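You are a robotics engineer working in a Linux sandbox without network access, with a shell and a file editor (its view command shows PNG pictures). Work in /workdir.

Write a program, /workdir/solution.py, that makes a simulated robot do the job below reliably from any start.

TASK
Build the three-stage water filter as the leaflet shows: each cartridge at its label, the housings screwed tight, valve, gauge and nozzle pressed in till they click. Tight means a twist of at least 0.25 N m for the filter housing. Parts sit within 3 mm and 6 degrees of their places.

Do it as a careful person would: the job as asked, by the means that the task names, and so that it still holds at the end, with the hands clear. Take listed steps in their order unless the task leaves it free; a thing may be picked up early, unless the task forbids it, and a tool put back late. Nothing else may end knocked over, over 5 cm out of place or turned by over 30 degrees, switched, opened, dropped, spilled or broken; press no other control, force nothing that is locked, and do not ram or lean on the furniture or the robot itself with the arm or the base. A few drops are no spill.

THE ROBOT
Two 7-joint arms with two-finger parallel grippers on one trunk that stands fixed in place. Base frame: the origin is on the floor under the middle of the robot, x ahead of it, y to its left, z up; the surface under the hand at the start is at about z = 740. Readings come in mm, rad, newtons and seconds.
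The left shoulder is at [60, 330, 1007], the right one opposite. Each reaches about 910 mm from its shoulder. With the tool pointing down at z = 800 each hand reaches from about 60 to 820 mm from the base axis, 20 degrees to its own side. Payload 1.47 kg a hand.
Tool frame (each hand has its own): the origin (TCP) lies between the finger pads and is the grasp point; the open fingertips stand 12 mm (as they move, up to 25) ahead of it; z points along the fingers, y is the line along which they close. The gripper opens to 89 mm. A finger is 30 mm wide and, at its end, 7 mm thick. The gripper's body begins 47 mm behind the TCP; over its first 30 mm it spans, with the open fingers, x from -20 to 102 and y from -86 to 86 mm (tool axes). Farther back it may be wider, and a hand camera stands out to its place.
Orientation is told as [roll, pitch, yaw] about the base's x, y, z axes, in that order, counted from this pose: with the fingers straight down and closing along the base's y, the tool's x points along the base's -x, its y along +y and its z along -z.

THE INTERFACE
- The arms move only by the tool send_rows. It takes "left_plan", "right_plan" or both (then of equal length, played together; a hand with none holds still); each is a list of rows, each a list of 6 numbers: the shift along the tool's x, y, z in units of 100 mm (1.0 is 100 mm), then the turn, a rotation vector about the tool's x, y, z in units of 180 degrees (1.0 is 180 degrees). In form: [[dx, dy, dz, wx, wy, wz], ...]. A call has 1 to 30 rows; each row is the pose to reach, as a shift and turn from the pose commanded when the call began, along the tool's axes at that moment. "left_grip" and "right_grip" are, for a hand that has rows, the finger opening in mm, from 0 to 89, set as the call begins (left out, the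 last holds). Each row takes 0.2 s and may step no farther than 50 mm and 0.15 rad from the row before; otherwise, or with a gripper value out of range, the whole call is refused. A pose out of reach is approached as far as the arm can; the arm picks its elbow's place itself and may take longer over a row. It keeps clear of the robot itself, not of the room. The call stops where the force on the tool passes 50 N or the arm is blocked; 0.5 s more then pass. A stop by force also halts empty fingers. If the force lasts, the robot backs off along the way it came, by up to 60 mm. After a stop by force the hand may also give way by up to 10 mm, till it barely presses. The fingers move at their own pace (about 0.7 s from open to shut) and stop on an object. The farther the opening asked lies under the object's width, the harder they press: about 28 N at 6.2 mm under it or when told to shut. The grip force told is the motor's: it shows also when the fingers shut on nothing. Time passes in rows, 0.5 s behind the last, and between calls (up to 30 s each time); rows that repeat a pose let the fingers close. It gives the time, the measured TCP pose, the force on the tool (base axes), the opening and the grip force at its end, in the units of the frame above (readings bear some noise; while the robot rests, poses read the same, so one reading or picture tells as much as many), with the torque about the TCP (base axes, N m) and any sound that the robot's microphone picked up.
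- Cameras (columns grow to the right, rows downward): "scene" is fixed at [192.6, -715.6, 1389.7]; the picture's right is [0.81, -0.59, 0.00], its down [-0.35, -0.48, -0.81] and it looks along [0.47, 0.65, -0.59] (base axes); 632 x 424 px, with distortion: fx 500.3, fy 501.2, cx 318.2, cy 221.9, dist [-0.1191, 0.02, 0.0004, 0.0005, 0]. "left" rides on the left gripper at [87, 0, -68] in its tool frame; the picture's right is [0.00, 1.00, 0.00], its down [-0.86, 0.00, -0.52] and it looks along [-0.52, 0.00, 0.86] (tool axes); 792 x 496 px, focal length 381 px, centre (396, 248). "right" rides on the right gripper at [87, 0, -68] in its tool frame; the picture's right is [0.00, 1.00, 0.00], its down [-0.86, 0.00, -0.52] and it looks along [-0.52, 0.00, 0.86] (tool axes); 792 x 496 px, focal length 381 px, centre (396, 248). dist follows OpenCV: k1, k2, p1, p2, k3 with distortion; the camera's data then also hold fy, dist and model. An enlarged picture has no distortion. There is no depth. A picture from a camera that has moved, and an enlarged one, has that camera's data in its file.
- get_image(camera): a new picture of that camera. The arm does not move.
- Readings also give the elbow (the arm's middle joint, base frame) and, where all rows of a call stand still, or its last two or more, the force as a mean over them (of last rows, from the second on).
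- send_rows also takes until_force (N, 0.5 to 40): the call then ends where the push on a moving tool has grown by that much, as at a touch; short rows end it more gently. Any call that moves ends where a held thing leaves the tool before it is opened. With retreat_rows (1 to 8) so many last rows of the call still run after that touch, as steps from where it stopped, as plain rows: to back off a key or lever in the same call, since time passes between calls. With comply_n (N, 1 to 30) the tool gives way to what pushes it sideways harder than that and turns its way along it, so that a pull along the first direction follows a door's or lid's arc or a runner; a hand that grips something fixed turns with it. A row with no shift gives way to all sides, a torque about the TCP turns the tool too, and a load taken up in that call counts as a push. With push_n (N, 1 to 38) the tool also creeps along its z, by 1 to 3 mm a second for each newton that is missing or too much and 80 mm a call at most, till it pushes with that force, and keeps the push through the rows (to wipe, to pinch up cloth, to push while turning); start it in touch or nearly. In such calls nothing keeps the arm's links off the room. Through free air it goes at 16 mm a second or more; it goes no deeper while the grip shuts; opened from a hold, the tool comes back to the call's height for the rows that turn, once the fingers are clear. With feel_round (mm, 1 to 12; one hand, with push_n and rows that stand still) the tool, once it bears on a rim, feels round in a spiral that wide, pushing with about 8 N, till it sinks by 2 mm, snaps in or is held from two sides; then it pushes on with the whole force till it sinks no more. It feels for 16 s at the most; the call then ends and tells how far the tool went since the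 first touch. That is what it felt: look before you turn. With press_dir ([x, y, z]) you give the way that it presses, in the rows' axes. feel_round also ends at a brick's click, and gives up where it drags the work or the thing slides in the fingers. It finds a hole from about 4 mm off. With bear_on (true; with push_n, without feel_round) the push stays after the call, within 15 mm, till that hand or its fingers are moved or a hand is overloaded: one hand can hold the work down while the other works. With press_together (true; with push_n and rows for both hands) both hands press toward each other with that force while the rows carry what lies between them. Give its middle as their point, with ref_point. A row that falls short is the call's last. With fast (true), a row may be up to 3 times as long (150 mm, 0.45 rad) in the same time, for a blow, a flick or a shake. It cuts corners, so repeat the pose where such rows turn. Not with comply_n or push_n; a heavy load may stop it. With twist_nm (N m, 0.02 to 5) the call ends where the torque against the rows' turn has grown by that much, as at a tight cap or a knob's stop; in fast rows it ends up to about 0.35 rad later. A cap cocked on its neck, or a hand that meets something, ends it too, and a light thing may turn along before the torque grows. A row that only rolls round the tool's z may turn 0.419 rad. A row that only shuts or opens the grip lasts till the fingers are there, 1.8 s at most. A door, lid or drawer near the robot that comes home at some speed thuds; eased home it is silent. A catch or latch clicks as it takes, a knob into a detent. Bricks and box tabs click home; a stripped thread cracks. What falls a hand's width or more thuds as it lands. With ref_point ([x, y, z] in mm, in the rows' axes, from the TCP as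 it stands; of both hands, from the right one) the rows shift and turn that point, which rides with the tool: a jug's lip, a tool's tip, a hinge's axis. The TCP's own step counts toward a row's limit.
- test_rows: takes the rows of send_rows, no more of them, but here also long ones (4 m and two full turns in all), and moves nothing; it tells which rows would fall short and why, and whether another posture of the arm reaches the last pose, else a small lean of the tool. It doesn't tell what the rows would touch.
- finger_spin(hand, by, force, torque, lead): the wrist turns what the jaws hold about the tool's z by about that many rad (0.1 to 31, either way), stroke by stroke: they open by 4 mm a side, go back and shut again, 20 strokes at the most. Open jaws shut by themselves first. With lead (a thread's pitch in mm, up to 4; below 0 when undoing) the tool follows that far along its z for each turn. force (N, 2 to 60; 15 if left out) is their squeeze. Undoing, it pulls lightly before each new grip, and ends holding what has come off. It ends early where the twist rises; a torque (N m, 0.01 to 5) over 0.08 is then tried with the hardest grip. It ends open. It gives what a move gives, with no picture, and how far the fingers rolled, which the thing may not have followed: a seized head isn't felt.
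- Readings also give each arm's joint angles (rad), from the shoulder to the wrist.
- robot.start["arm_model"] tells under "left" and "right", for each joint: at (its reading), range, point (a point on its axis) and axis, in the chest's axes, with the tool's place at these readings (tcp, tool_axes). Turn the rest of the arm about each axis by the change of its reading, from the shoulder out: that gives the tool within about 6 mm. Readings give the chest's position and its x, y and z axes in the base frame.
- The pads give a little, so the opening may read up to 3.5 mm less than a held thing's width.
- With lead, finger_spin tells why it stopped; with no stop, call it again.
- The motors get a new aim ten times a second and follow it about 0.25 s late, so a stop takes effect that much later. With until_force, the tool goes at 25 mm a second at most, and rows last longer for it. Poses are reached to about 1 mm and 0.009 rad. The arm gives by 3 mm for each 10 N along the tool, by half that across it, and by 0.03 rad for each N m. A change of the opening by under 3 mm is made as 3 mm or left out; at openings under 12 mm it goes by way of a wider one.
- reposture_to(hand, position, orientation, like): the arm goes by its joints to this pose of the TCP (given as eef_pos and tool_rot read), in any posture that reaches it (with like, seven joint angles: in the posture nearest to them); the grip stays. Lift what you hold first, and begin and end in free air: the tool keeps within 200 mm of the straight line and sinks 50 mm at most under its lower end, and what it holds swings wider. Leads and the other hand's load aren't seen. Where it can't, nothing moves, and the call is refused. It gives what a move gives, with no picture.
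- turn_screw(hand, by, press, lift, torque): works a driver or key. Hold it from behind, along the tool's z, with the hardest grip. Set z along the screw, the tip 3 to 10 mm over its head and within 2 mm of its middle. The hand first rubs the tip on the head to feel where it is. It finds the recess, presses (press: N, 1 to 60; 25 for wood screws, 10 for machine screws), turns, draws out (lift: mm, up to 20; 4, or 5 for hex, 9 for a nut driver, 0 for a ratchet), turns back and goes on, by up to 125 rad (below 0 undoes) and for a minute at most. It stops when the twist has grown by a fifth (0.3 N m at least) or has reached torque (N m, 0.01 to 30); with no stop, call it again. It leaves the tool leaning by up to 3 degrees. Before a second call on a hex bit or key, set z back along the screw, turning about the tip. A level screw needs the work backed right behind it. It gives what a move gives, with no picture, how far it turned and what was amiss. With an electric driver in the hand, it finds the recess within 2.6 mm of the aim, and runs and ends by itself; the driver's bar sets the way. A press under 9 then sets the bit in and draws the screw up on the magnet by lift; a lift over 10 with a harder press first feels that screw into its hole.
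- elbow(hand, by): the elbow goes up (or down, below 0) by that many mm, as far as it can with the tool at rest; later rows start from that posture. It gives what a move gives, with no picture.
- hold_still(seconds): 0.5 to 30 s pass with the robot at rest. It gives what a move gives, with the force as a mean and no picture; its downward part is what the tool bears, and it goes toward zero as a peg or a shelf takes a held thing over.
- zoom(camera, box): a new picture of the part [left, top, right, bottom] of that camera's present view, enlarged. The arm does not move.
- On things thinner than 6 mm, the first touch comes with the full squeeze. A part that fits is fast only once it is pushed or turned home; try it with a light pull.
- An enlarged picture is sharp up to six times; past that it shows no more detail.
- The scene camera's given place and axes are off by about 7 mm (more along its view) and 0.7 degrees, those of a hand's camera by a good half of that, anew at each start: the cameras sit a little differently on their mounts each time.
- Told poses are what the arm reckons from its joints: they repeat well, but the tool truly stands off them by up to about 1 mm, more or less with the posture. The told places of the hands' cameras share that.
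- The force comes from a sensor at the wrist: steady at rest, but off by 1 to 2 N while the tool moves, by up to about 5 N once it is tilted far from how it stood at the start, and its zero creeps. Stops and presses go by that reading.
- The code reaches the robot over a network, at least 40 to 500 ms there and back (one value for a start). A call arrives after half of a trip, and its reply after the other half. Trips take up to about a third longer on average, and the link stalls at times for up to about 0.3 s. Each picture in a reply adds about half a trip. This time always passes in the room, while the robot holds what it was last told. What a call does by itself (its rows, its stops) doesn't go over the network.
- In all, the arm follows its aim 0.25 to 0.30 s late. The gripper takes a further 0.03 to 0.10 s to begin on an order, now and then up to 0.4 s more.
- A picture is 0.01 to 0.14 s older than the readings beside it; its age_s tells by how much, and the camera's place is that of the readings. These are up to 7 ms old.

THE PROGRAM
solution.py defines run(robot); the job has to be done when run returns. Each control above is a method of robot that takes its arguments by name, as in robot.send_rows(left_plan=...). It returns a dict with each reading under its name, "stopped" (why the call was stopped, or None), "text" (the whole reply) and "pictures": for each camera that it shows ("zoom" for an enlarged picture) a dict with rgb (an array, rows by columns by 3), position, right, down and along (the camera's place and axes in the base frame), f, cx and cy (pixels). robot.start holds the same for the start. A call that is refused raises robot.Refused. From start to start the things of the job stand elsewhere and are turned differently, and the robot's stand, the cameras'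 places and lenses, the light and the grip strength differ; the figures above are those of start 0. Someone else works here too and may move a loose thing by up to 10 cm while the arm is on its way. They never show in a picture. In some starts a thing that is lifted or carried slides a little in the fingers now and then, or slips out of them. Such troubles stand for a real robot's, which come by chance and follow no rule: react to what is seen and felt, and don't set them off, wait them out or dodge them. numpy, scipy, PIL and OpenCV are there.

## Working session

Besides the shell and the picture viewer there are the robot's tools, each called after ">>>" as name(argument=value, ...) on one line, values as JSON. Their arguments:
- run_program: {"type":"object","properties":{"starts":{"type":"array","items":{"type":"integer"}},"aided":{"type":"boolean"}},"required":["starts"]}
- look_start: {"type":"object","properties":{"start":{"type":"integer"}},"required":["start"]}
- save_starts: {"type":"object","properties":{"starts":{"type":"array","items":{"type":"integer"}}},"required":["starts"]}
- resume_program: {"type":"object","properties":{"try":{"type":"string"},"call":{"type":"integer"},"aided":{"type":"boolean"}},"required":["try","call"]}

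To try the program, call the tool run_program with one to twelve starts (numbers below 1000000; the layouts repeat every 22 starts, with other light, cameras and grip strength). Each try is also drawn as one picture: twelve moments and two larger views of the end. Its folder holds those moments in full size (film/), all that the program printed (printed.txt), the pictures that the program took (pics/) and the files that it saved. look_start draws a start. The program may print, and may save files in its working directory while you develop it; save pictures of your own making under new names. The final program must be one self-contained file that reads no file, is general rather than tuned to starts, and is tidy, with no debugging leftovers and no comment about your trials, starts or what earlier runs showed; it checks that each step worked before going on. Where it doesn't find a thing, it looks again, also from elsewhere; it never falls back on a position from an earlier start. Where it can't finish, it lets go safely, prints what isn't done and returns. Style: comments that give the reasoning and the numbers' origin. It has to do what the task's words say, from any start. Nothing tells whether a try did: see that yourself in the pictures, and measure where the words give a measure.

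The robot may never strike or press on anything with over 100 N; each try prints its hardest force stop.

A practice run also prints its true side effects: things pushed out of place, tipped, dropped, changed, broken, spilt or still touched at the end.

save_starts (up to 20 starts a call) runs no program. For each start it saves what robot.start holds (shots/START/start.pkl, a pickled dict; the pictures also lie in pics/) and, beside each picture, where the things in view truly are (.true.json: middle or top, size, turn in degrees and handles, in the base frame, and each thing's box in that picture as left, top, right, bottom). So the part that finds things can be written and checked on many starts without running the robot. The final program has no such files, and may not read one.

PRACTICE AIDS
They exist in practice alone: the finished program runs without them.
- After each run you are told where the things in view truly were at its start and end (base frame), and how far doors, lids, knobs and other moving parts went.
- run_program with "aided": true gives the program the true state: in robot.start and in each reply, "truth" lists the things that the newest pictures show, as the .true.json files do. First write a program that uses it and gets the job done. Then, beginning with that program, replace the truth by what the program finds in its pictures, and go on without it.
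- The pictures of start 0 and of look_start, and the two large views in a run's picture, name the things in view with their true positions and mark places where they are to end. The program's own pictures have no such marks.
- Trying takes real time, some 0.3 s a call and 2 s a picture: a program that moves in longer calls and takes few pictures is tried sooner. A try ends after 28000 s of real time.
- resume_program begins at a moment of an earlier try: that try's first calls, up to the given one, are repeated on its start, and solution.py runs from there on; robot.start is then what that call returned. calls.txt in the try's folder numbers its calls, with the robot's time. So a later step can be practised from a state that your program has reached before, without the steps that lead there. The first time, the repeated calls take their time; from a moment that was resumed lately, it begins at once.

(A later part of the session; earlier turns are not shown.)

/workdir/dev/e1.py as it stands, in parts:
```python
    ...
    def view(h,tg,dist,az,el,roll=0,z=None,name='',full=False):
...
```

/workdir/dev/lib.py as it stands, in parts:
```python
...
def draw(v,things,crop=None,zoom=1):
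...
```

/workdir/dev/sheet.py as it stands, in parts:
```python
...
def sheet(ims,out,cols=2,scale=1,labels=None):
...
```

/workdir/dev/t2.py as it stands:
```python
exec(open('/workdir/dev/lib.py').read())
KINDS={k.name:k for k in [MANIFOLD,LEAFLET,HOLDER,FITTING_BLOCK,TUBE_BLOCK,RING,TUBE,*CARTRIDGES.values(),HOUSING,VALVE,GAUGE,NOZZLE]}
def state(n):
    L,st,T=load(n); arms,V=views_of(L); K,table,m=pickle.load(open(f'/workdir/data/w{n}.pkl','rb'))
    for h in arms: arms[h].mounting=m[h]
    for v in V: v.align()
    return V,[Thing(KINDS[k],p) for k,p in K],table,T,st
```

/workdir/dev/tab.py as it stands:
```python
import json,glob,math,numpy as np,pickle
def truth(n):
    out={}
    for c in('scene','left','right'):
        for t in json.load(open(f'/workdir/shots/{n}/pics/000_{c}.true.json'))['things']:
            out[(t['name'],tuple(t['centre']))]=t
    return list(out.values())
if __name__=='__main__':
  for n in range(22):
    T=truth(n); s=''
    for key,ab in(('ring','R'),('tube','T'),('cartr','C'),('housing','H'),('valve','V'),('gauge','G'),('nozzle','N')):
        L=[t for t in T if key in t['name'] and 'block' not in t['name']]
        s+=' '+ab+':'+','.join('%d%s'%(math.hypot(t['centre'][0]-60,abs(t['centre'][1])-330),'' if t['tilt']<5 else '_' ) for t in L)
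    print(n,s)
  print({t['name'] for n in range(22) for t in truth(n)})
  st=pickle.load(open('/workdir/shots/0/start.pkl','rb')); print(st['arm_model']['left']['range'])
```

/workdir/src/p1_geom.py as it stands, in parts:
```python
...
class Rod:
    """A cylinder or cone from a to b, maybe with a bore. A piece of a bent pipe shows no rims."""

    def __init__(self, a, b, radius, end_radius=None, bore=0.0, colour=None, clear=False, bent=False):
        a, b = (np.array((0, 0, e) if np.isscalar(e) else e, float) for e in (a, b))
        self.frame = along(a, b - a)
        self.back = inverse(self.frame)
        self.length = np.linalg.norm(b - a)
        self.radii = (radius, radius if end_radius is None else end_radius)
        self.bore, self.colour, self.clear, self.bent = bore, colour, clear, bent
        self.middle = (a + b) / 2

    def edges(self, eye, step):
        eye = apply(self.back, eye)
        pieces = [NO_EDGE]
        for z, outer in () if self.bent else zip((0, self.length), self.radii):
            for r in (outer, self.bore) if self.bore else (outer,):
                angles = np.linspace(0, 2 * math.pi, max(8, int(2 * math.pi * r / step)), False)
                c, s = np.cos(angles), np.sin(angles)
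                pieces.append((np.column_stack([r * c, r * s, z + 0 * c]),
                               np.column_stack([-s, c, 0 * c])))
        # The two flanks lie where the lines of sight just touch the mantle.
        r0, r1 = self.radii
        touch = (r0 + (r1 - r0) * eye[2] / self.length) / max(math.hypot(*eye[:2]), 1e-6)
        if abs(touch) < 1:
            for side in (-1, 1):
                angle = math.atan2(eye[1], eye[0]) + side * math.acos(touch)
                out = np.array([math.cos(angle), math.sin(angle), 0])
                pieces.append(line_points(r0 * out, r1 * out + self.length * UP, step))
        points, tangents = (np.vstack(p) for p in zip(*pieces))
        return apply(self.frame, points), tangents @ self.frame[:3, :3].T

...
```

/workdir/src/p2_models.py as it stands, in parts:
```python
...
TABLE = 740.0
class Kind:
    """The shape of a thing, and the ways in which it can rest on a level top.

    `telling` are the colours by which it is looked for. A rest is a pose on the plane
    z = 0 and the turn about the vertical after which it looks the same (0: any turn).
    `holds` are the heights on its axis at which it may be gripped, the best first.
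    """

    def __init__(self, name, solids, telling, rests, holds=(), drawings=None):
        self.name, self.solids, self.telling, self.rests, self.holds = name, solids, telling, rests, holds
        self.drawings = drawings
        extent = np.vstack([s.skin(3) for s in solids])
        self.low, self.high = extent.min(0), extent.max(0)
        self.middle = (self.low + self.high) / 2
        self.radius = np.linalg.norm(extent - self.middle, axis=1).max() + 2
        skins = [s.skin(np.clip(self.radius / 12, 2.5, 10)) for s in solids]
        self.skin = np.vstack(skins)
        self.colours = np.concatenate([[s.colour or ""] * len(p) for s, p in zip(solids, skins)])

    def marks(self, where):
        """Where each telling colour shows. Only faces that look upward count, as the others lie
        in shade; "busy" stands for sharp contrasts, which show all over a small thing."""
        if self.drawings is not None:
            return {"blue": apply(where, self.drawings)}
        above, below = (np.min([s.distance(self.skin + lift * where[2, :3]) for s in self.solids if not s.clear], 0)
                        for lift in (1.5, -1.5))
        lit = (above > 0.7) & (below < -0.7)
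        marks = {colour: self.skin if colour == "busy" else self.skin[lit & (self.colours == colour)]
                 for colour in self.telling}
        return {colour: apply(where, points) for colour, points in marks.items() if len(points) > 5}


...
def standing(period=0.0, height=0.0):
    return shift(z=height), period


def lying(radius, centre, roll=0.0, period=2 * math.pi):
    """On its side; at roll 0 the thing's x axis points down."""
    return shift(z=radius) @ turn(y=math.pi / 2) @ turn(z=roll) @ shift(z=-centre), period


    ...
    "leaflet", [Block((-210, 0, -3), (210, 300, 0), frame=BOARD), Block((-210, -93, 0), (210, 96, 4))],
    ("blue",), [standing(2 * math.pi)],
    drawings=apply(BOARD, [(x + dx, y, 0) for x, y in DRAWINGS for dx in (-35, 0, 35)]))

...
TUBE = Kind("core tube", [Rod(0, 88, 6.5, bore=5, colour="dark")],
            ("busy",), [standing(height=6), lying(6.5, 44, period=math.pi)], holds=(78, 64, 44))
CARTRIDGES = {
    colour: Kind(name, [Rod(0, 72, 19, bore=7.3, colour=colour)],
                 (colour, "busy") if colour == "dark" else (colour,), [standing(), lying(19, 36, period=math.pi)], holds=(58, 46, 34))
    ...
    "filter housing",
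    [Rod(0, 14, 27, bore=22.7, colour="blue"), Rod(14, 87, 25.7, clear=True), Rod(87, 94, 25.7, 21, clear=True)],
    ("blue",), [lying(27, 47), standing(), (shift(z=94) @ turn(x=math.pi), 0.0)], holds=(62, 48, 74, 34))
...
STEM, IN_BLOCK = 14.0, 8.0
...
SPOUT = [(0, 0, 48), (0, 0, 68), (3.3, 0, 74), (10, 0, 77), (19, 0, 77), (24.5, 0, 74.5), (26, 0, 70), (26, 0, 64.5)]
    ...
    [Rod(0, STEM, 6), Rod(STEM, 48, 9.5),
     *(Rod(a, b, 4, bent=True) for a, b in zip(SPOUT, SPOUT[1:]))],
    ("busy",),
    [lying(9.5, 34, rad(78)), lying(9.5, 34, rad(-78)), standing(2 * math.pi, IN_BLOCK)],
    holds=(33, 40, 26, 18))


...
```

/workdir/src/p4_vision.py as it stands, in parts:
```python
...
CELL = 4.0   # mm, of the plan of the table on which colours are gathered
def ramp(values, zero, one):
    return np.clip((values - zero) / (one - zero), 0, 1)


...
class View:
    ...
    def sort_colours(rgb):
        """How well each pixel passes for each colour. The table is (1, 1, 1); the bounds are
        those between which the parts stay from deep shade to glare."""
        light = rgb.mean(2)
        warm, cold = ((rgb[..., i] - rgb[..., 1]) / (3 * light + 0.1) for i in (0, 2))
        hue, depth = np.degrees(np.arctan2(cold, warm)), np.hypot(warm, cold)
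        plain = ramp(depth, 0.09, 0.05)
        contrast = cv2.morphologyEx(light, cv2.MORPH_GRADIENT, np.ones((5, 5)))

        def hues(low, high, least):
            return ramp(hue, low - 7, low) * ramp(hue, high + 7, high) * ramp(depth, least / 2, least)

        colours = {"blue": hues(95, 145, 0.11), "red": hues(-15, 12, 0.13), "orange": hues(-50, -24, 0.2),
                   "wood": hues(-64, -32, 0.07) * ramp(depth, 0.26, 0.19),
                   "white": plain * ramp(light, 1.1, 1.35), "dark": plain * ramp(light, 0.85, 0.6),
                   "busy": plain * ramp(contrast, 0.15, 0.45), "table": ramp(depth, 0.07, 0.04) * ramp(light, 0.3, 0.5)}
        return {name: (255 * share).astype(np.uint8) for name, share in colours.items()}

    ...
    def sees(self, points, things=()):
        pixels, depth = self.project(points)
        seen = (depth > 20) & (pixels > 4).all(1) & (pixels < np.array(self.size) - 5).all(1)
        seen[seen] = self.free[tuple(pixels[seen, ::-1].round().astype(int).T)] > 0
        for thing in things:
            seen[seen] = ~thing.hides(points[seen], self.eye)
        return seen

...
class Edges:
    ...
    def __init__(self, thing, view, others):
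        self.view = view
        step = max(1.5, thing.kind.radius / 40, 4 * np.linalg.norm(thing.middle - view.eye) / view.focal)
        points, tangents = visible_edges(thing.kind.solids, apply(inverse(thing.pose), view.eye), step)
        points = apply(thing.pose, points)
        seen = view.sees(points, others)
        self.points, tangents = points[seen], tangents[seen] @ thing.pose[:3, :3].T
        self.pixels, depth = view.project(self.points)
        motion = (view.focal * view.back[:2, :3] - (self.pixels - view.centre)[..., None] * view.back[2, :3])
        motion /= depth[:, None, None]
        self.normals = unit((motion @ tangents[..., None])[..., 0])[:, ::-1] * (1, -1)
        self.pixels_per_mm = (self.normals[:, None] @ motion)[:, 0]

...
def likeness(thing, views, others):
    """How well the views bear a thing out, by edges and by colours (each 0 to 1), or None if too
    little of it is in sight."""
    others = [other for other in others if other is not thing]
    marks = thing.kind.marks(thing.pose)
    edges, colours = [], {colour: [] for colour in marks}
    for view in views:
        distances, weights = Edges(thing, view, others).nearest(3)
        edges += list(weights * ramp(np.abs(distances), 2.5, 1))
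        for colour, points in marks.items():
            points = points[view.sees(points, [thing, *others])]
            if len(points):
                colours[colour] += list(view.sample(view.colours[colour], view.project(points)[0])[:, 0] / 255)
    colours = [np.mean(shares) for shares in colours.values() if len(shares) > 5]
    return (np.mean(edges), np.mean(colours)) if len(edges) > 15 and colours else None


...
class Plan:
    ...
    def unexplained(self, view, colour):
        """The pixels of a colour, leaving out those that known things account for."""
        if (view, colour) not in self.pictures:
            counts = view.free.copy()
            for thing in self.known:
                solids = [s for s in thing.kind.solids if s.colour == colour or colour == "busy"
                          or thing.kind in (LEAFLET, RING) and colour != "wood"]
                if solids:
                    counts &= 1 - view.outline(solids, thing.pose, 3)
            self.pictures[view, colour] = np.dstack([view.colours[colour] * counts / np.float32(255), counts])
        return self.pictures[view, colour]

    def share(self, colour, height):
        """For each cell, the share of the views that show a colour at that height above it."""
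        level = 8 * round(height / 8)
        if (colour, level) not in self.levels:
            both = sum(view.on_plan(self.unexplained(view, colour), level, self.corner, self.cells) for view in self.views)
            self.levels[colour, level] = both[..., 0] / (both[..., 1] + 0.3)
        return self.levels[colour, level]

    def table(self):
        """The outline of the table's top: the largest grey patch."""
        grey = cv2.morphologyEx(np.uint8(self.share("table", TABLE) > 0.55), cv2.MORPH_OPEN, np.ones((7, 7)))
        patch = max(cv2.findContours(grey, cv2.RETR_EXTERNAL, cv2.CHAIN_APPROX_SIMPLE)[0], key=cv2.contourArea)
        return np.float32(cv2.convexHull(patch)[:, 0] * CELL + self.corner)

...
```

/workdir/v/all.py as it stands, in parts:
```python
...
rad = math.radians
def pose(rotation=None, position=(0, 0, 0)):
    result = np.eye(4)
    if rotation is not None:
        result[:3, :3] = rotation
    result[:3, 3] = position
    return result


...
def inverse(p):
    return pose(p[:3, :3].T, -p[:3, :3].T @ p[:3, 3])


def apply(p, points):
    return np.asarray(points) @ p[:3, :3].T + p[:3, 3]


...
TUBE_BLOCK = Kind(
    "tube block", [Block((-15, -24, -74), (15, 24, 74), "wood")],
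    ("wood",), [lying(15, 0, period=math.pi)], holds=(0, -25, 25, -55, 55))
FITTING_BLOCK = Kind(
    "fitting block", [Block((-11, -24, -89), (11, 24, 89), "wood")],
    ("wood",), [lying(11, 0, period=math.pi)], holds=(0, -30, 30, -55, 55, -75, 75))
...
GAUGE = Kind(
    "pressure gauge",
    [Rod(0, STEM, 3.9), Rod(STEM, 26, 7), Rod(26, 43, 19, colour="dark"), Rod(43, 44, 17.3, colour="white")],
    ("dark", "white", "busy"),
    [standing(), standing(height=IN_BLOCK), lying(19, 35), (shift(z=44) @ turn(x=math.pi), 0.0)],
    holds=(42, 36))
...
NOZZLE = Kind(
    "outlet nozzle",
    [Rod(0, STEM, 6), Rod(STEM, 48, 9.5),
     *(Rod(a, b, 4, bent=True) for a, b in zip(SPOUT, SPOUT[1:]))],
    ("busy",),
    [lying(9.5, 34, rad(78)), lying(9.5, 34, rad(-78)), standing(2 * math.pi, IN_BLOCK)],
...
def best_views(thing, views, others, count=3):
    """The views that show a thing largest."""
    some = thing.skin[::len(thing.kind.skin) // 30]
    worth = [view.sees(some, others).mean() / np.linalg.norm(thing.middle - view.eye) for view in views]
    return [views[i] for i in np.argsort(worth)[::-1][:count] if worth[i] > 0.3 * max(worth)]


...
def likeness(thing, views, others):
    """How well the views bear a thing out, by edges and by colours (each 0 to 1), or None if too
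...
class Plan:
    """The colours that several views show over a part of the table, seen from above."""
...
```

View /workdir/v/a.png

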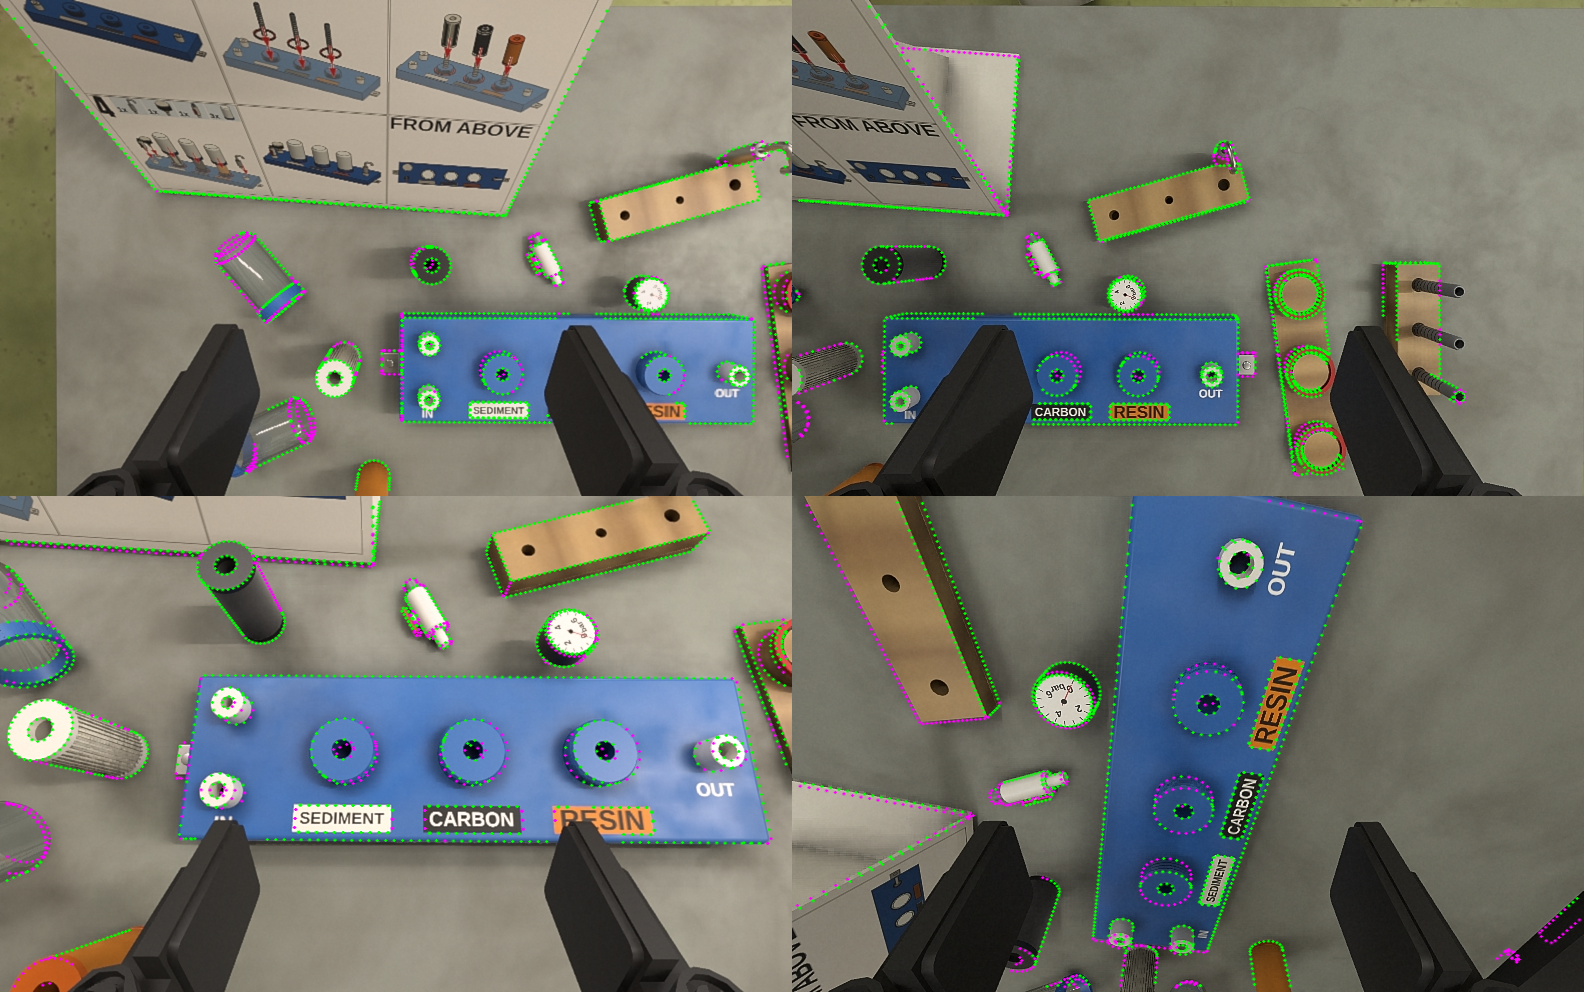

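```bash
cd /workdir && python - <<'E'
import re
p='src/p1_geom.py'; s=open(p).read()
s=s.replace('''"""A cylinder or cone from a to b, maybe with a bore. A piece of a bent pipe shows no rims."""''','''"""A cylinder or cone from a to b, maybe with a bore. Smooth joints show no rims."""''')
s=s.replace("clear=False, bent=False):","clear=False, rims=True):").replace("self.bore, self.colour, self.clear, self.bent = bore, colour, clear, bent","self.bore, self.colour, self.clear, self.rims = bore, colour, clear, rims")
s=s.replace("for z, outer in () if self.bent else zip((0, self.length), self.radii):","for z, outer in zip((0, self.length), self.radii) if self.rims else ():")
open(p,'w').write(s)
p='src/p2_models.py'; s=open(p).read()
s=s.replace("Rod(14, 87, 25.7, clear=True), Rod(87, 94, 25.7, 21, clear=True)]","Rod(14, 87, 25.7, clear=True, rims=False),\n     Rod(87, 94, 25.7, 21, clear=True, rims=False)]")
s=s.replace("bent=True","rims=False")
open(p,'w').write(s)
p='src/p4_vision.py'; s=open(p).read()
s=s.replace('''        """The outline of the table's top: the largest grey patch."""
        grey = cv2.morphologyEx(np.uint8(self.share("table", TABLE) > 0.55), cv2.MORPH_OPEN, np.ones((7, 7)))
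        patch = max(cv2.findContours(grey, cv2.RETR_EXTERNAL, cv2.CHAIN_APPROX_SIMPLE)[0], key=cv2.contourArea)
        return np.float32(cv2.convexHull(patch)[:, 0] * CELL + self.corner)''','''        """The outline of the table's top: the hull of the large grey patches between the things."""
        grey = cv2.morphologyEx(np.uint8(self.share("table", TABLE) > 0.55), cv2.MORPH_OPEN, np.ones((7, 7)))
        patches = cv2.findContours(grey, cv2.RETR_EXTERNAL, cv2.CHAIN_APPROX_SIMPLE)[0]
        largest = max(map(cv2.contourArea, patches))
        patches = [patch for patch in patches if cv2.contourArea(patch) > 0.15 * largest]
        return np.float32(cv2.convexHull(np.vstack(patches))[:, 0] * CELL + self.corner)''')
s=s.replace('''if s.colour == colour or colour == "busy"
''','''if s.colour == colour or colour == "busy" and s.colour != "wood"
''')
open(p,'w').write(s)
E
cat > dev/t4.py <<'E'
exec(open('/workdir/dev/t2.py').read())
ims=[]
for n in map(int,sys.argv[2:]):
    V,K,table,T,st=state(n)
    for x in T:
        if sys.argv[1] in x['name'] and 'block' not in x['name']:
            c=np.array(x['centre'],float); vs=sorted([v for v in V[:8] if v.sees(c[None])[0]],key=lambda v:np.linalg.norm(v.eye-c))[:2]
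            for v in vs: ims.append(draw(v,[],(c,130),3))
sheet(ims,'/workdir/v/a.png',cols=6)
E
python dev/t4.py nozzle 0 1 2 3 4 5 6 7 8 9 10 12
```

```text
(no output)
```

View /workdir/v/a.png

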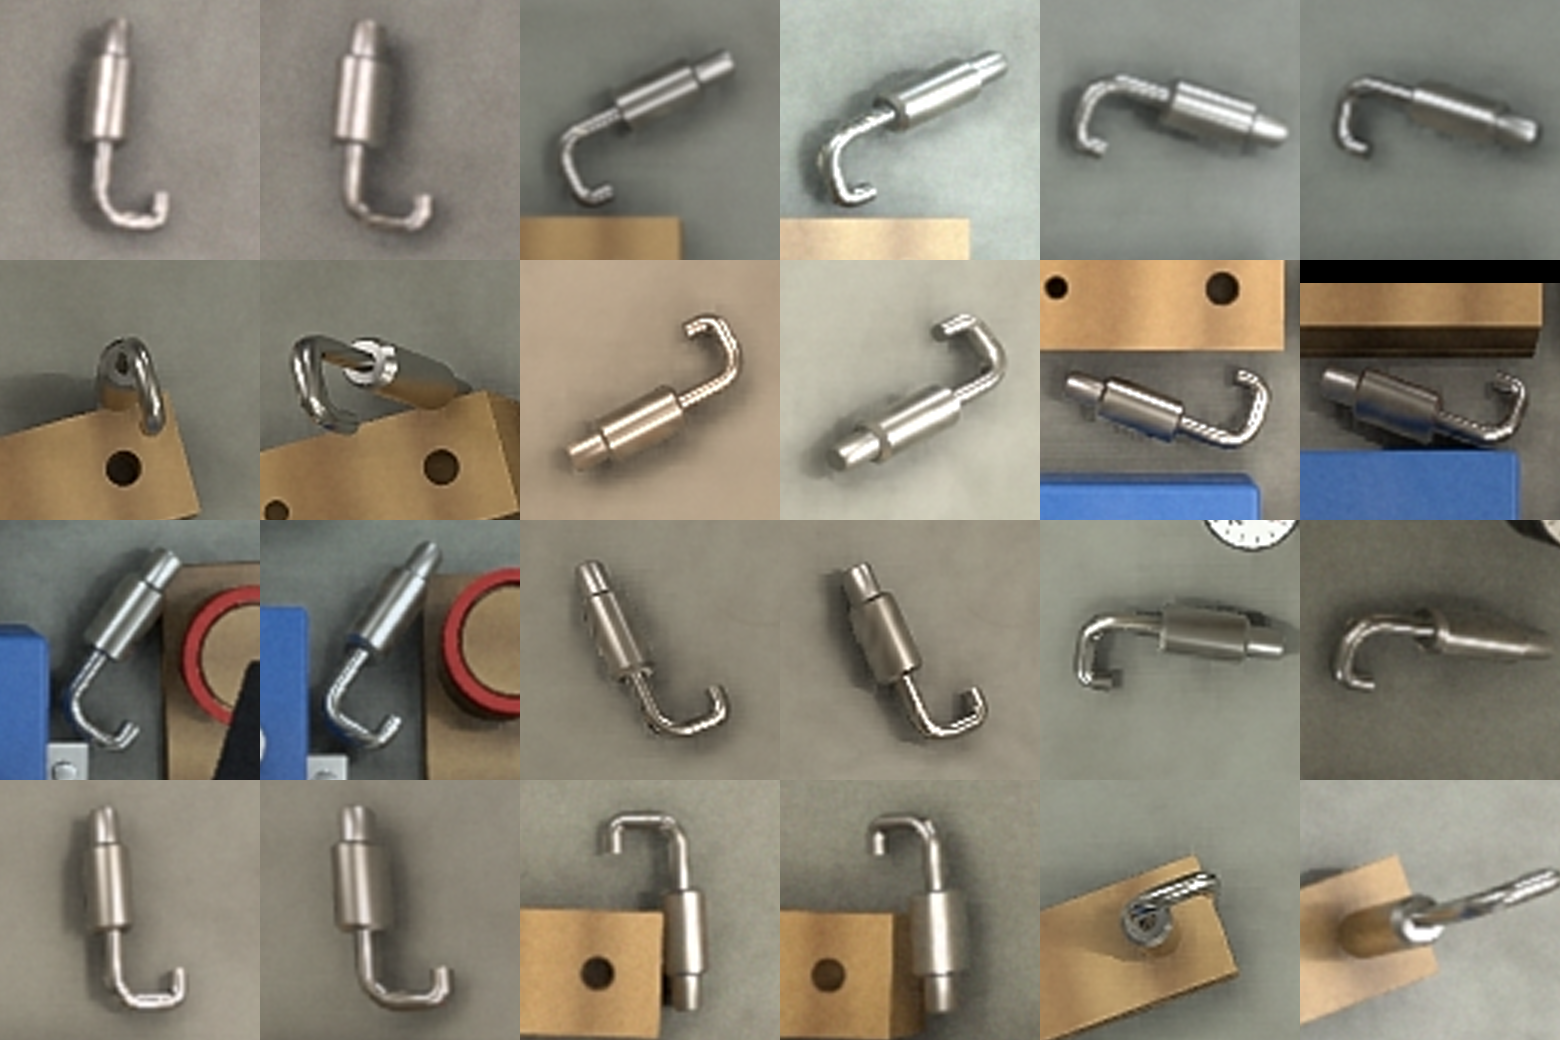

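```bash
cd /workdir && python - <<'E'
import sys; sys.path.insert(0,'dev')
from tab import truth
for n in range(22):
    T=truth(n)
    print(n,[(t['name'].split()[-1],t['centre'],t['yaw'],t['tilt']) for t in T if any(k in t['name'] for k in('nozzle','gauge','valve','fitting'))])
print(T[0])
E
python dev/t4.py valve 0 1 2 3 4 5 6 7 8 9 10 12
```

```text
0 [('valve', [786.0, 50.0, 748.0], 143.0, 90), ('gauge', [884.0, -150.0, 762.0], -117.0, 0), ('nozzle', [886.0, -254.0, 747.0], -96.0, 90)]
1 [('valve', [717.0, 92.0, 748.0], 155.0, 90), ('gauge', [743.0, -99.0, 762.0], -7.0, 0), ('nozzle', [835.0, -126.0, 747.0], -155.0, 90)]
2 [('valve', [821.0, -168.0, 748.0], -1.0, 90), ('gauge', [812.0, -221.0, 759.0], 106.0, 90), ('nozzle', [842.0, -312.0, 747.0], 162.0, 90)]
3 [('valve', [763.0, 0.0, 748.0], 117.0, 90), ('gauge', [728.0, -104.0, 762.0], 25.0, 0), ('nozzle', [872.0, -213.0, 789.0], -164.0, 1)]
4 [('valve', [773.0, 24.0, 748.0], -120.0, 90), ('gauge', [731.0, -168.0, 762.0], 79.0, 0), ('nozzle', [904.0, -148.0, 747.0], 27.0, 90)]
5 [('valve', [729.0, -42.0, 748.0], -28.0, 90), ('gauge', [829.0, -174.0, 762.0], -22.0, 0), ('nozzle', [733.0, -196.0, 747.0], -20.0, 90)]
6 [('valve', [859.0, -177.0, 748.0], 28.0, 90), ('gauge', [742.0, -147.0, 762.0], -137.0, 0), ('nozzle', [690.0, -318.0, 751.0], -125.0, 93)]
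7 [('valve', [855.0, -232.0, 748.0], 38.0, 90), ('gauge', [728.0, -214.0, 758.0], -109.0, 90), ('nozzle', [881.0, -362.0, 747.0], -66.0, 90)]
8 [('valve', [352.0, -304.0, 748.0], -98.0, 90), ('gauge', [387.0, -205.0, 762.0], 8.0, 0), ('nozzle', [318.0, -178.0, 747.0], 172.0, 90)]
9 [('valve', [785.0, 9.0, 748.0], -30.0, 90), ('gauge', [871.0, -108.0, 762.0], -159.0, 0), ('nozzle', [858.0, -220.0, 747.0], -86.0, 90)]
10 [('valve', [803.0, -75.0, 753.0], -93.0, 90), ('gauge', [871.0, -113.0, 762.0], 8.0, 0), ('nozzle', [767.0, -215.0, 747.0], 93.0, 90)]
11 [('valve', [856.0, -137.0, 748.0], -89.0, 90), ('gauge', [820.0, -207.0, 762.0], 10.0, 0), ('nozzle', [876.0, -274.0, 747.0], 151.0, 90)]
12 [('valve', [778.0, 125.0, 748.0], 124.0, 90), ('gauge', [722.0, -43.0, 762.0], 17.0, 0), ('nozzle', [848.0, -121.0, 789.0], -70.0, 0)]
13 [('valve', [736.0, 39.0, 749.0], 5.0, 90), ('gauge', [723.0, -55.0, 762.0], -41.0, 0), ('nozzle', [888.0, -46.0, 747.0], 42.0, 90)]
14 [('valve', [766.0, 78.0, 748.0], -82.0, 90), ('gauge', [729.0, -121.0, 762.0], -20.0, 0), ('nozzle', [904.0, -99.0, 747.0], 91.0, 90)]
15 [('valve', [719.0, -59.0, 748.0], 162.0, 90), ('gauge', [727.0, -216.0, 759.0], 92.0, 90), ('nozzle', [714.0, -250.0, 747.0], 77.0, 90)]
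16 [('valve', [757.0, -24.0, 748.0], 69.0, 90), ('gauge', [778.0, -157.0, 770.0], -89.0, 0), ('nozzle', [740.0, -170.0, 747.0], -15.0, 90)]
17 [('valve', [880.0, -77.0, 748.0], -108.0, 90), ('gauge', [724.0, -152.0, 762.0], -14.0, 0), ('nozzle', [886.0, -230.0, 747.0], -119.0, 90)]
18 [('valve', [724.0, -40.0, 748.0], -17.0, 90), ('gauge', [854.0, -2.0, 762.0], -24.0, 0), ('nozzle', [777.0, -120.0, 789.0], -90.0, 0), ('block', [777.0, -45.0, 751.0], -180.0, 0)]
19 [('valve', [753.0, -10.0, 748.0], -103.0, 90), ('gauge', [837.0, -142.0, 762.0], 156.0, 0), ('nozzle', [771.0, -251.0, 747.0], 66.0, 90)]
20 [('valve', [739.0, 147.0, 748.0], 14.0, 90), ('gauge', [864.0, 61.0, 762.0], 163.0, 0), ('nozzle', [735.0, -95.0, 747.0], -20.0, 90)]
21 [('valve', [744.0, 1.0, 748.0], 152.0, 90), ('gauge', [880.0, -151.0, 762.0], -164.0, 0), ('nozzle', [782.0, -239.0, 747.0], 87.0, 90)]
{'name': 'seal ring', 'centre': [495.0, -272.0, 760.0], 'size': [56.0, 56.0, 4.0], 'yaw': -113.0, 'tilt': 0, 'foot_top_z': [758.0, 762.0], 'box': [418, 0, 493, 79]}
```

View /workdir/v/a.png

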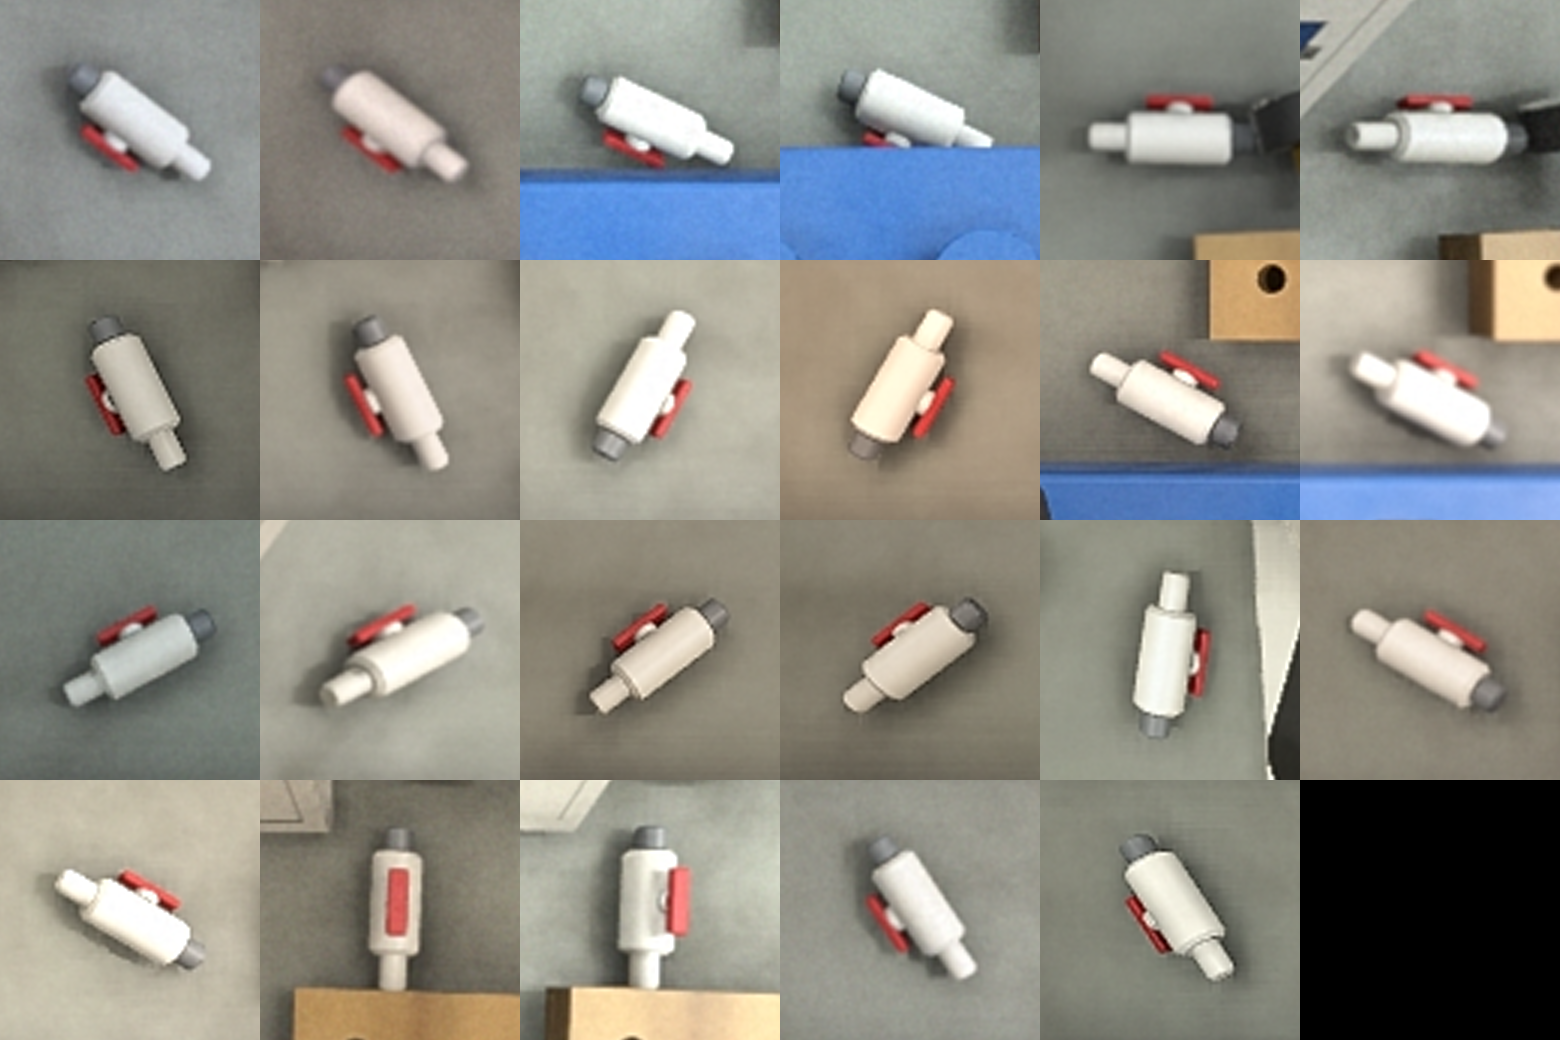

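```bash
cd /workdir && python - <<'E'
p='src/p2_models.py'; s=open(p).read()
s=s.replace('''    `holds` are the heights on its axis at which it may be gripped, the best first.
    """

    def __init__(self, name, solids, telling, rests, holds=(), drawings=None):
        self.name, self.solids, self.telling, self.rests, self.holds = name, solids, telling, rests, holds
        self.drawings = drawings
''','''    `holds` are the heights on its axis at which it may be gripped, the best first.
    `spots` name the points at which a colour shows that is not that of a whole solid.
    """

    def __init__(self, name, solids, telling, rests, holds=(), **spots):
        self.name, self.solids, self.telling, self.rests, self.holds = name, solids, telling, rests, holds
        self.spots = spots
''')
s=s.replace('''        if self.drawings is not None:
            return {"blue": apply(where, self.drawings)}
''','')
s=s.replace('''        return {colour: apply(where, points) for colour, points in marks.items() if len(points) > 5}''','''        return {colour: apply(where, points) for colour, points in {**marks, **self.spots}.items() if len(points) > 5}''')
s=s.replace('''    ("blue",), [standing(2 * math.pi)],
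    drawings=apply(''','''    (), [standing(2 * math.pi)],
    blue=apply(''')
s=s.replace('''    ("busy",),
    [lying(9.5, 34, rad(78)), lying(9.5, 34, rad(-78)), standing(2 * math.pi, IN_BLOCK)],
    holds=(33, 40, 26, 18))''','''    (),
    [lying(9.5, 34, rad(78)), lying(9.5, 34, rad(-78)), standing(2 * math.pi, IN_BLOCK)],
    holds=(33, 40, 26, 18), gleam=[(0, 0, z) for z in range(3, 68, 5)] + SPOUT[1:] * 2)''')
open(p,'w').write(s)
p='src/p4_vision.py'; s=open(p).read()
s=s.replace('''        contrast = cv2.morphologyEx(light, cv2.MORPH_GRADIENT, np.ones((5, 5)))
''','''        contrast = cv2.morphologyEx(light, cv2.MORPH_GRADIENT, np.ones((5, 5)))
        streaks = cv2.dilate(cv2.morphologyEx(light, cv2.MORPH_TOPHAT, np.ones((11, 11))), np.ones((3, 3)))
''')
s=s.replace('''"busy": plain * ramp(contrast, 0.15, 0.45), "table"''','''"busy": plain * ramp(contrast, 0.15, 0.45), "gleam": plain * ramp(streaks, 0.1, 0.35),
                   "table"''')
s=s.replace('''points = points[view.sees(points, [thing, *others])]''','''points = points[view.sees(points, others if colour in thing.kind.spots else [thing, *others])]''')
s=s.replace('''if s.colour == colour or colour == "busy" and s.colour != "wood"
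''','''if s.colour == colour or colour in ("busy", "gleam") and s.colour != "wood"
''')
s=s.replace("4 * np.linalg.norm(thing.middle - view.eye) / view.focal)","3 * np.linalg.norm(thing.middle - view.eye) / view.focal)")
open(p,'w').write(s)
E
export OMP_NUM_THREADS=1; (python dev/t1.py 0 1 2 3 4 5 6 7 8 9 10 > v/o1.txt 2>&1 &) ; python dev/t1.py 11 12 13 14 15 16 17 18 19 20 21 > v/o2.txt 2>&1; sleep 5; cat v/o1.txt v/o2.txt
```

```text
0: M 0.36 -> [640.3 -29.9] -90.0 0.74 ll55 sh53 fb77 tb53 sr71 sr67 sr66 sc75 cc51 rc87 fh49 fh47 fh42 iv44 pg54 ct34 ct28 ct27 on26 26s
1: M 0.42 -> [641.2  70.5] -90.0 0.75 ll56 sh57 fb69 tb51 sr78 sr76 sr75 sc71 cc49 rc74 fh54 fh50 fh50 iv41 pg50 ct48 ct38 ct37 on20(4!) 23s
2: M 0.58 -> [ 640.6 -130.5] -90.0 0.75 ll56 sh56 fb83 tb60 sr75 sr75 sr73 sc72 cc46 rc82 fh54 fh48 fh40 iv49 pg36 ct41 ct37 ct35 on14(18!) 25s
3: M 0.58 -> [638.3 -30.4] -90.1 0.74 ll56(3!) sh66 fb77 tb57 sr80 sr79 sr78 sc75 cc51 rc75 fh55 fh53 fh52 iv46 pg61 ct42 ct41 ct40 on31 24s
4: M 0.42 -> [640.6 -29.8] -90.0 0.76 ll59 sh13(241!) fb11(140!) tb8(198!) sr5(314!) sr1(36!) sr2(55!) sc71 cc50 rc71 fh57 fh54 fh55 iv11(193!) pg49 ct17(376!) ct17(454!) ct20(676!) on29 31s
5: M 0.35 -> [639.8 -29.3] -90.0 0.72 ll56 sh62 fb64(14!) tb53 sr83 sr83 sr82 sc64 cc43 rc65 fh46 fh46 fh45 iv45 pg55 ct44 ct38 ct37 on28 28s
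6: M 0.46 -> [640.2 -81. ] -90.1 0.75 ll56 sh60 fb72 tb58 sr84 sr81 sr81 sc73 cc45 rc83 fh54 fh54 fh52 iv48 pg55 ct44 ct40 ct36(4!) on19(10!) 23s
7: M 0.27 -> [ 641.  -130.6] -90.1 0.76 ll57 sh65 fb81 tb64 sr86 sr86 sr85 sc62 cc55 rc83 fh52 fh52 fh49 iv50 pg28 ct45 ct42 ct37 on21(4!) 24s
8: M 0.63 -> [ 609.5 -320.2] 90.0 0.78 ll58 sh62 fb79 tb60 sr87 sr82 sr79 sc66 cc58 rc86 fh62 fh58 fh53 iv47 pg58 ct42 ct37 ct34 on24(3!) 21s
9: M 0.49 -> [639.8 -30.9] -90.0 0.76 ll59 sh59 fb76 tb54 sr81 sr79 sr78 sc69 cc50 rc79 fh56 fh50 fh49 iv50 pg55 ct36 ct32 ct32 on15(6!) 24s
10: M 0.50 -> [641.5 -31.6] -90.1 0.73 ll59 sh59 fb83 tb51 sr80 sr80 sr80 sc74 cc42 rc78 fh51 fh48 fh44 iv32(4!) pg55 ct38 ct35 ct28 on15(9!) 25s
11: M 0.47 -> [640.  -80.3] -90.0 0.74 ll56 sh53 fb79 tb56 sr73 sr72 sr72 sc67 cc49 rc86 fh55 fh55 fh40 iv46 pg55 ct37 ct32 ct28 on15(8!) 27s
12: M 0.40 -> [639.2  69.1] -90.1 0.77 ll59 sh65 fb70 tb62 sr84 sr82 sr82 sc72 cc47 rc84 fh48 fh47 fh46 iv47 pg60 ct51 ct50 ct49 on34 23s
13: M 0.36 -> [640.4  70.1] -90.0 0.76 ll57 sh57 fb74 tb49 sr77 sr75 sr75 sc68 cc44 rc72 fh57 fh53 fh50 iv48 pg54 ct45 ct35 ct34 on22(5!) 25s
14: M 0.43 -> [641.2  19.9] -90.0 0.78 ll63 sh63 fb84 tb52 sr85 sr81 sr81 sc68 cc44 rc85 fh58 fh58 fh54 iv44 pg57 ct44 ct42 ct37 on17(5!) 24s
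15: M 0.40 -> [640.1 -30.8] -90.1 0.76 ll60 sh62 fb78 tb53 sr81 sr80 sr79 sc73 cc43 rc74 fh50 fh48 fh47 iv42 pg32(26!) ct38 ct34 ct36 on19(30!) 32s
16: M 0.26 -> [640.8 -30. ] -90.0 0.76 ll60 sh61 fb75 tb55 sr81 sr81 sr80 sc75 cc54 rc84 fh59 fh56 fh48 iv53 pg55 ct40 ct36 ct34 on27 27s
17: M 0.48 -> [639.9 -29.9] -90.0 0.72 ll52 sh52 fb74 tb48 sr71 sr70 sr70 sc70 cc43 rc86 fh48 fh46 fh43 iv43 pg54 ct36 ct31 ct31 on24 22s
18: M 0.41 -> [640.4  68.6] -90.0 0.78 ll63 sh63 fb77 tb56 sr83 sr82 sr82 sc68 cc51 rc79 fh57 fh51 fh50 iv52 pg62 ct44(338!) ct42 ct37 on35(3!) 24s
19: M 0.58 -> [639.2 -30.1] -90.0 0.75 ll55 sh60 fb80 tb54 sr77 sr76 sr74 sc75 cc46 rc81 fh43 fh42 fh39 iv44 pg54 ct34 ct30 ct24(9!) on17(10!) 24s
20: M 0.39 -> [639.6  69.8] -90.0 0.78 ll57 sh65 fb76 tb57 sr85 sr84 sr79 sc73 cc48 rc84 fh57 fh51 fh48 iv51 pg58 ct50 ct41 ct39 on28 26s
21: M 0.56 -> [638.8 -29.9] -90.0 0.69 ll57(4!) sh52 fb77 tb48 sr69 sr67 sr66 sc63 cc42 rc63 fh54 fh42 fh40 iv42 pg51 ct35 ct30 ct20(217!) on11(7!) 24s
```

```bash
cd /workdir && cat > dev/t5.py <<'E'
exec(open('/workdir/dev/t2.py').read())
ims=[]
for n in map(int,sys.argv[2:]):
    V,K,table,T,st=state(n)
    for t in K:
        if sys.argv[1] in t.kind.name and 'block' not in t.kind.name:
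            O=[k for k in K if k is not t]; vs=best_views(t,V[:8],O,3); print(n,np.round([likeness(t,[v],O) or (0,0) for v in vs],2).tolist(), t.middle, [x['centre'] for x in T if x['name']==t.kind.name])
            for v in vs: ims.append(draw(v,[t],(t.middle,130),3))
sheet(ims,'/workdir/v/a.png',cols=6)
E
python dev/t5.py nozzle 1 2 6 9 10 11 15 19
```

```text
1 [[0.35, 0.49], [0.31, 0.46], [0.25, 0.31]] [ 831.45 -125.83  747.39] [[835.0, -126.0, 747.0]]
2 [[0.27, 0.4], [0.17, 0.33]] [ 859.02 -316.94  747.39] [[842.0, -312.0, 747.0]]
6 [[0.3, 0.66], [0.29, 0.53], [0.21, 0.35]] [ 680.31 -319.31  747.39] [[690.0, -318.0, 751.0]]
9 [[0.32, 0.21], [0.27, 0.43], [0.28, 0.15]] [ 858.11 -213.59  747.39] [[858.0, -220.0, 747.0]]
10 [[0.29, 0.34], [0.24, 0.5], [0.28, 0.06]] [ 774.41 -210.55  747.39] [[767.0, -215.0, 747.0]]
11 [[0.25, 0.56], [0.2, 0.1], [0.27, 0.56]] [ 882.28 -279.15  747.39] [[876.0, -274.0, 747.0]]
15 [[0.26, 0.38], [0.25, 0.61], [0.32, 0.56]] [ 734.98 -229.13  747.39] [[714.0, -250.0, 747.0]]
19 [[0.28, 0.44], [0.24, 0.48], [0.25, 0.31]] [ 780.63 -248.34  747.39] [[771.0, -251.0, 747.0]]
```

View /workdir/v/a.png

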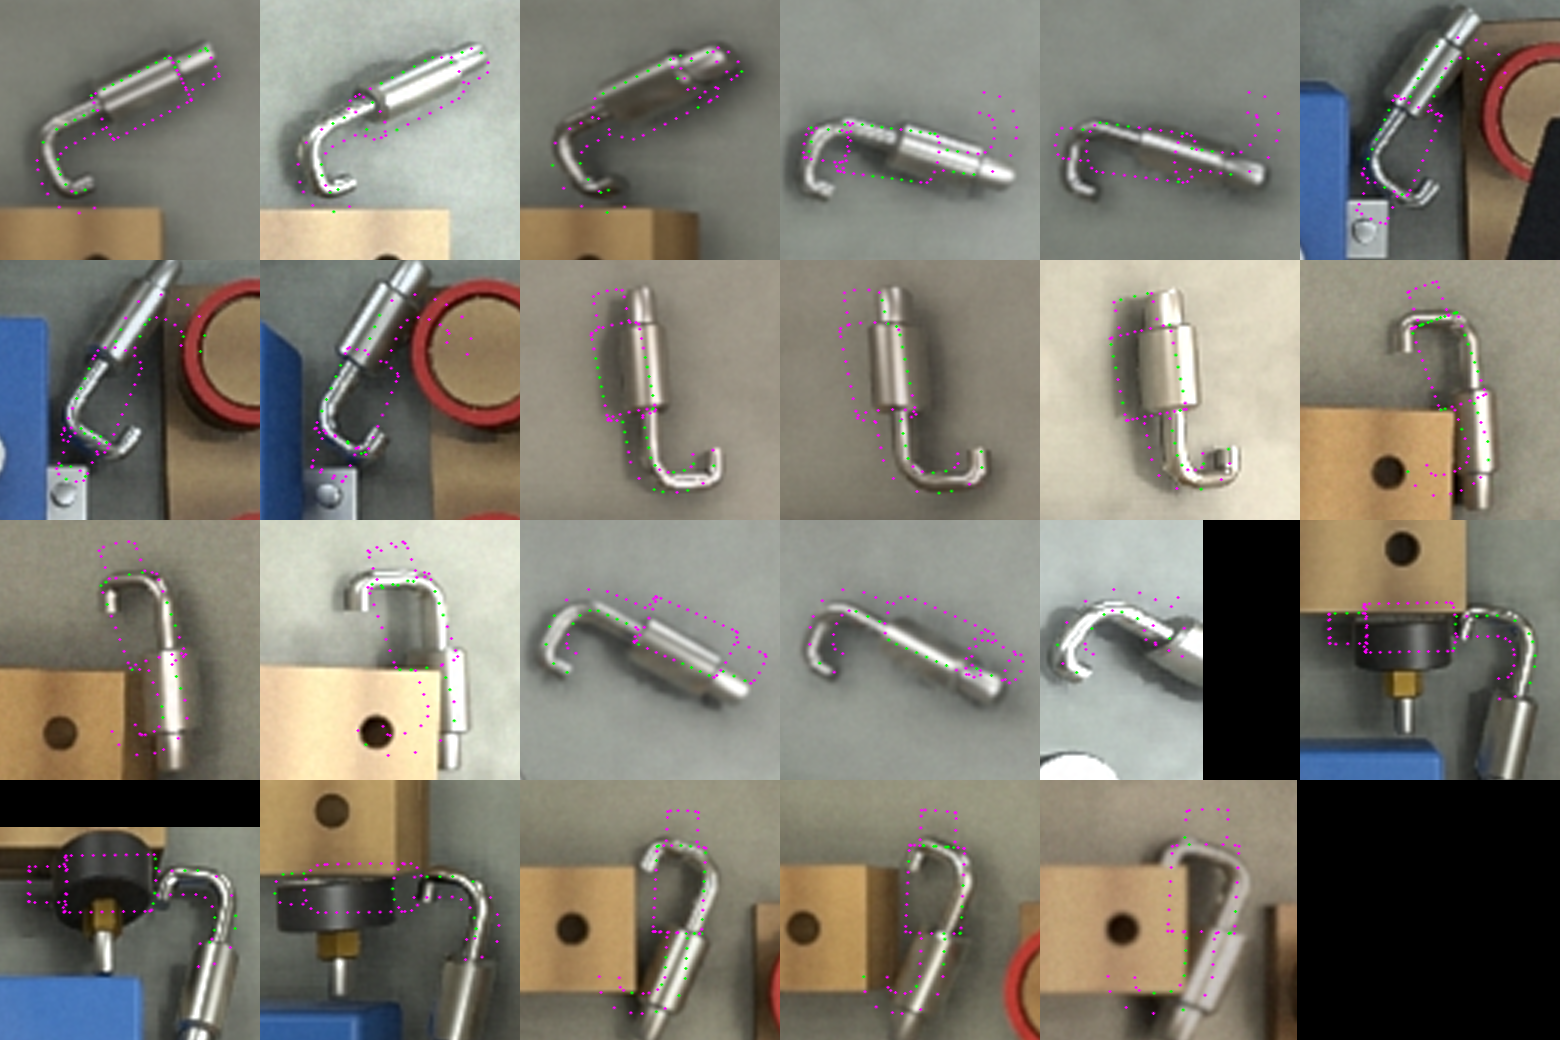

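```bash
cd /workdir && python - <<'E'
exec(open('/workdir/dev/t2.py').read())
for n in (0,1,3,12,16,18):
    V,K,table,T,st=state(n)
    B={k.kind:k for k in K}
    print(n,[apply(inverse(B[TUBE_BLOCK].pose),x['centre']).round(1) for x in T if x['name']=='core tube'],[apply(inverse(B[FITTING_BLOCK].pose),k.pose[:3,3]).round(1) for k in K if k.kind in(GAUGE,NOZZLE)])
V,K,table,T,st=state(4)
P=Plan(V[:8],[],(150,-1050),(1150,1050)); a=(P.share('table',TABLE)*255).astype(np.uint8); a=cv2.cvtColor(a,cv2.COLOR_GRAY2BGR)
cv2.polylines(a,[np.int32((table-P.corner)/CELL)],True,(0,0,255))
sheet([np.ascontiguousarray(a.transpose(1,0,2)[::-1,::-1])]+[cv2.resize(v.rgb[...,::-1],None,fx=.6,fy=.6) for v in V[:8]],'v/a.png',cols=3)
E
```

```text
0 [array([-35. ,  -1.1, -49.7]), array([-35. ,  -1. ,  -0.5]), array([-35. ,  -0.6,  49.8])] [array([  11. , -108.9,    0.5]), array([   1.5, -152.4, -107. ])]
1 [array([-35. ,  -0.4, -52.3]), array([-35. ,  -0.8,  -2.2]), array([-35. ,  -1.2,  47.8])] [array([ 11. ,  31.6, -49.1]), array([   1.5,  -82.1, -108.3])]
3 [array([-35. ,  -0.9, -48. ]), array([-35. ,  -0.3,   2. ]), array([-35. ,  -0.7,  52. ])] [array([11. , 89.3, 72.4]), array([  3. , -30.2, -71.6])]
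12 [array([-35. ,  -1.3,  49.5]), array([-35. ,  -1.6,   0.1]), array([-35. ,  -1.5, -50.6])] [array([11. , 91.4, 41.7]), array([  3. ,   0.1, -65.5])]
16 [array([-35. ,   0.4,  51.3]), array([-35. ,  -0. ,   0.7]), array([-35. ,   0.9, -49.5])] [array([ 3. ,  0.1, -0. ]), array([ 1.5, 39.5, 31.3])]
18 [array([-35. ,   1. , -50.4]), array([-35. ,   0.8,  -0.7]), array([-35. ,   1.3,  50.3])] [array([ 11. , -76.8,  42.5]), array([  3. ,   0.3, -67.1])]
```

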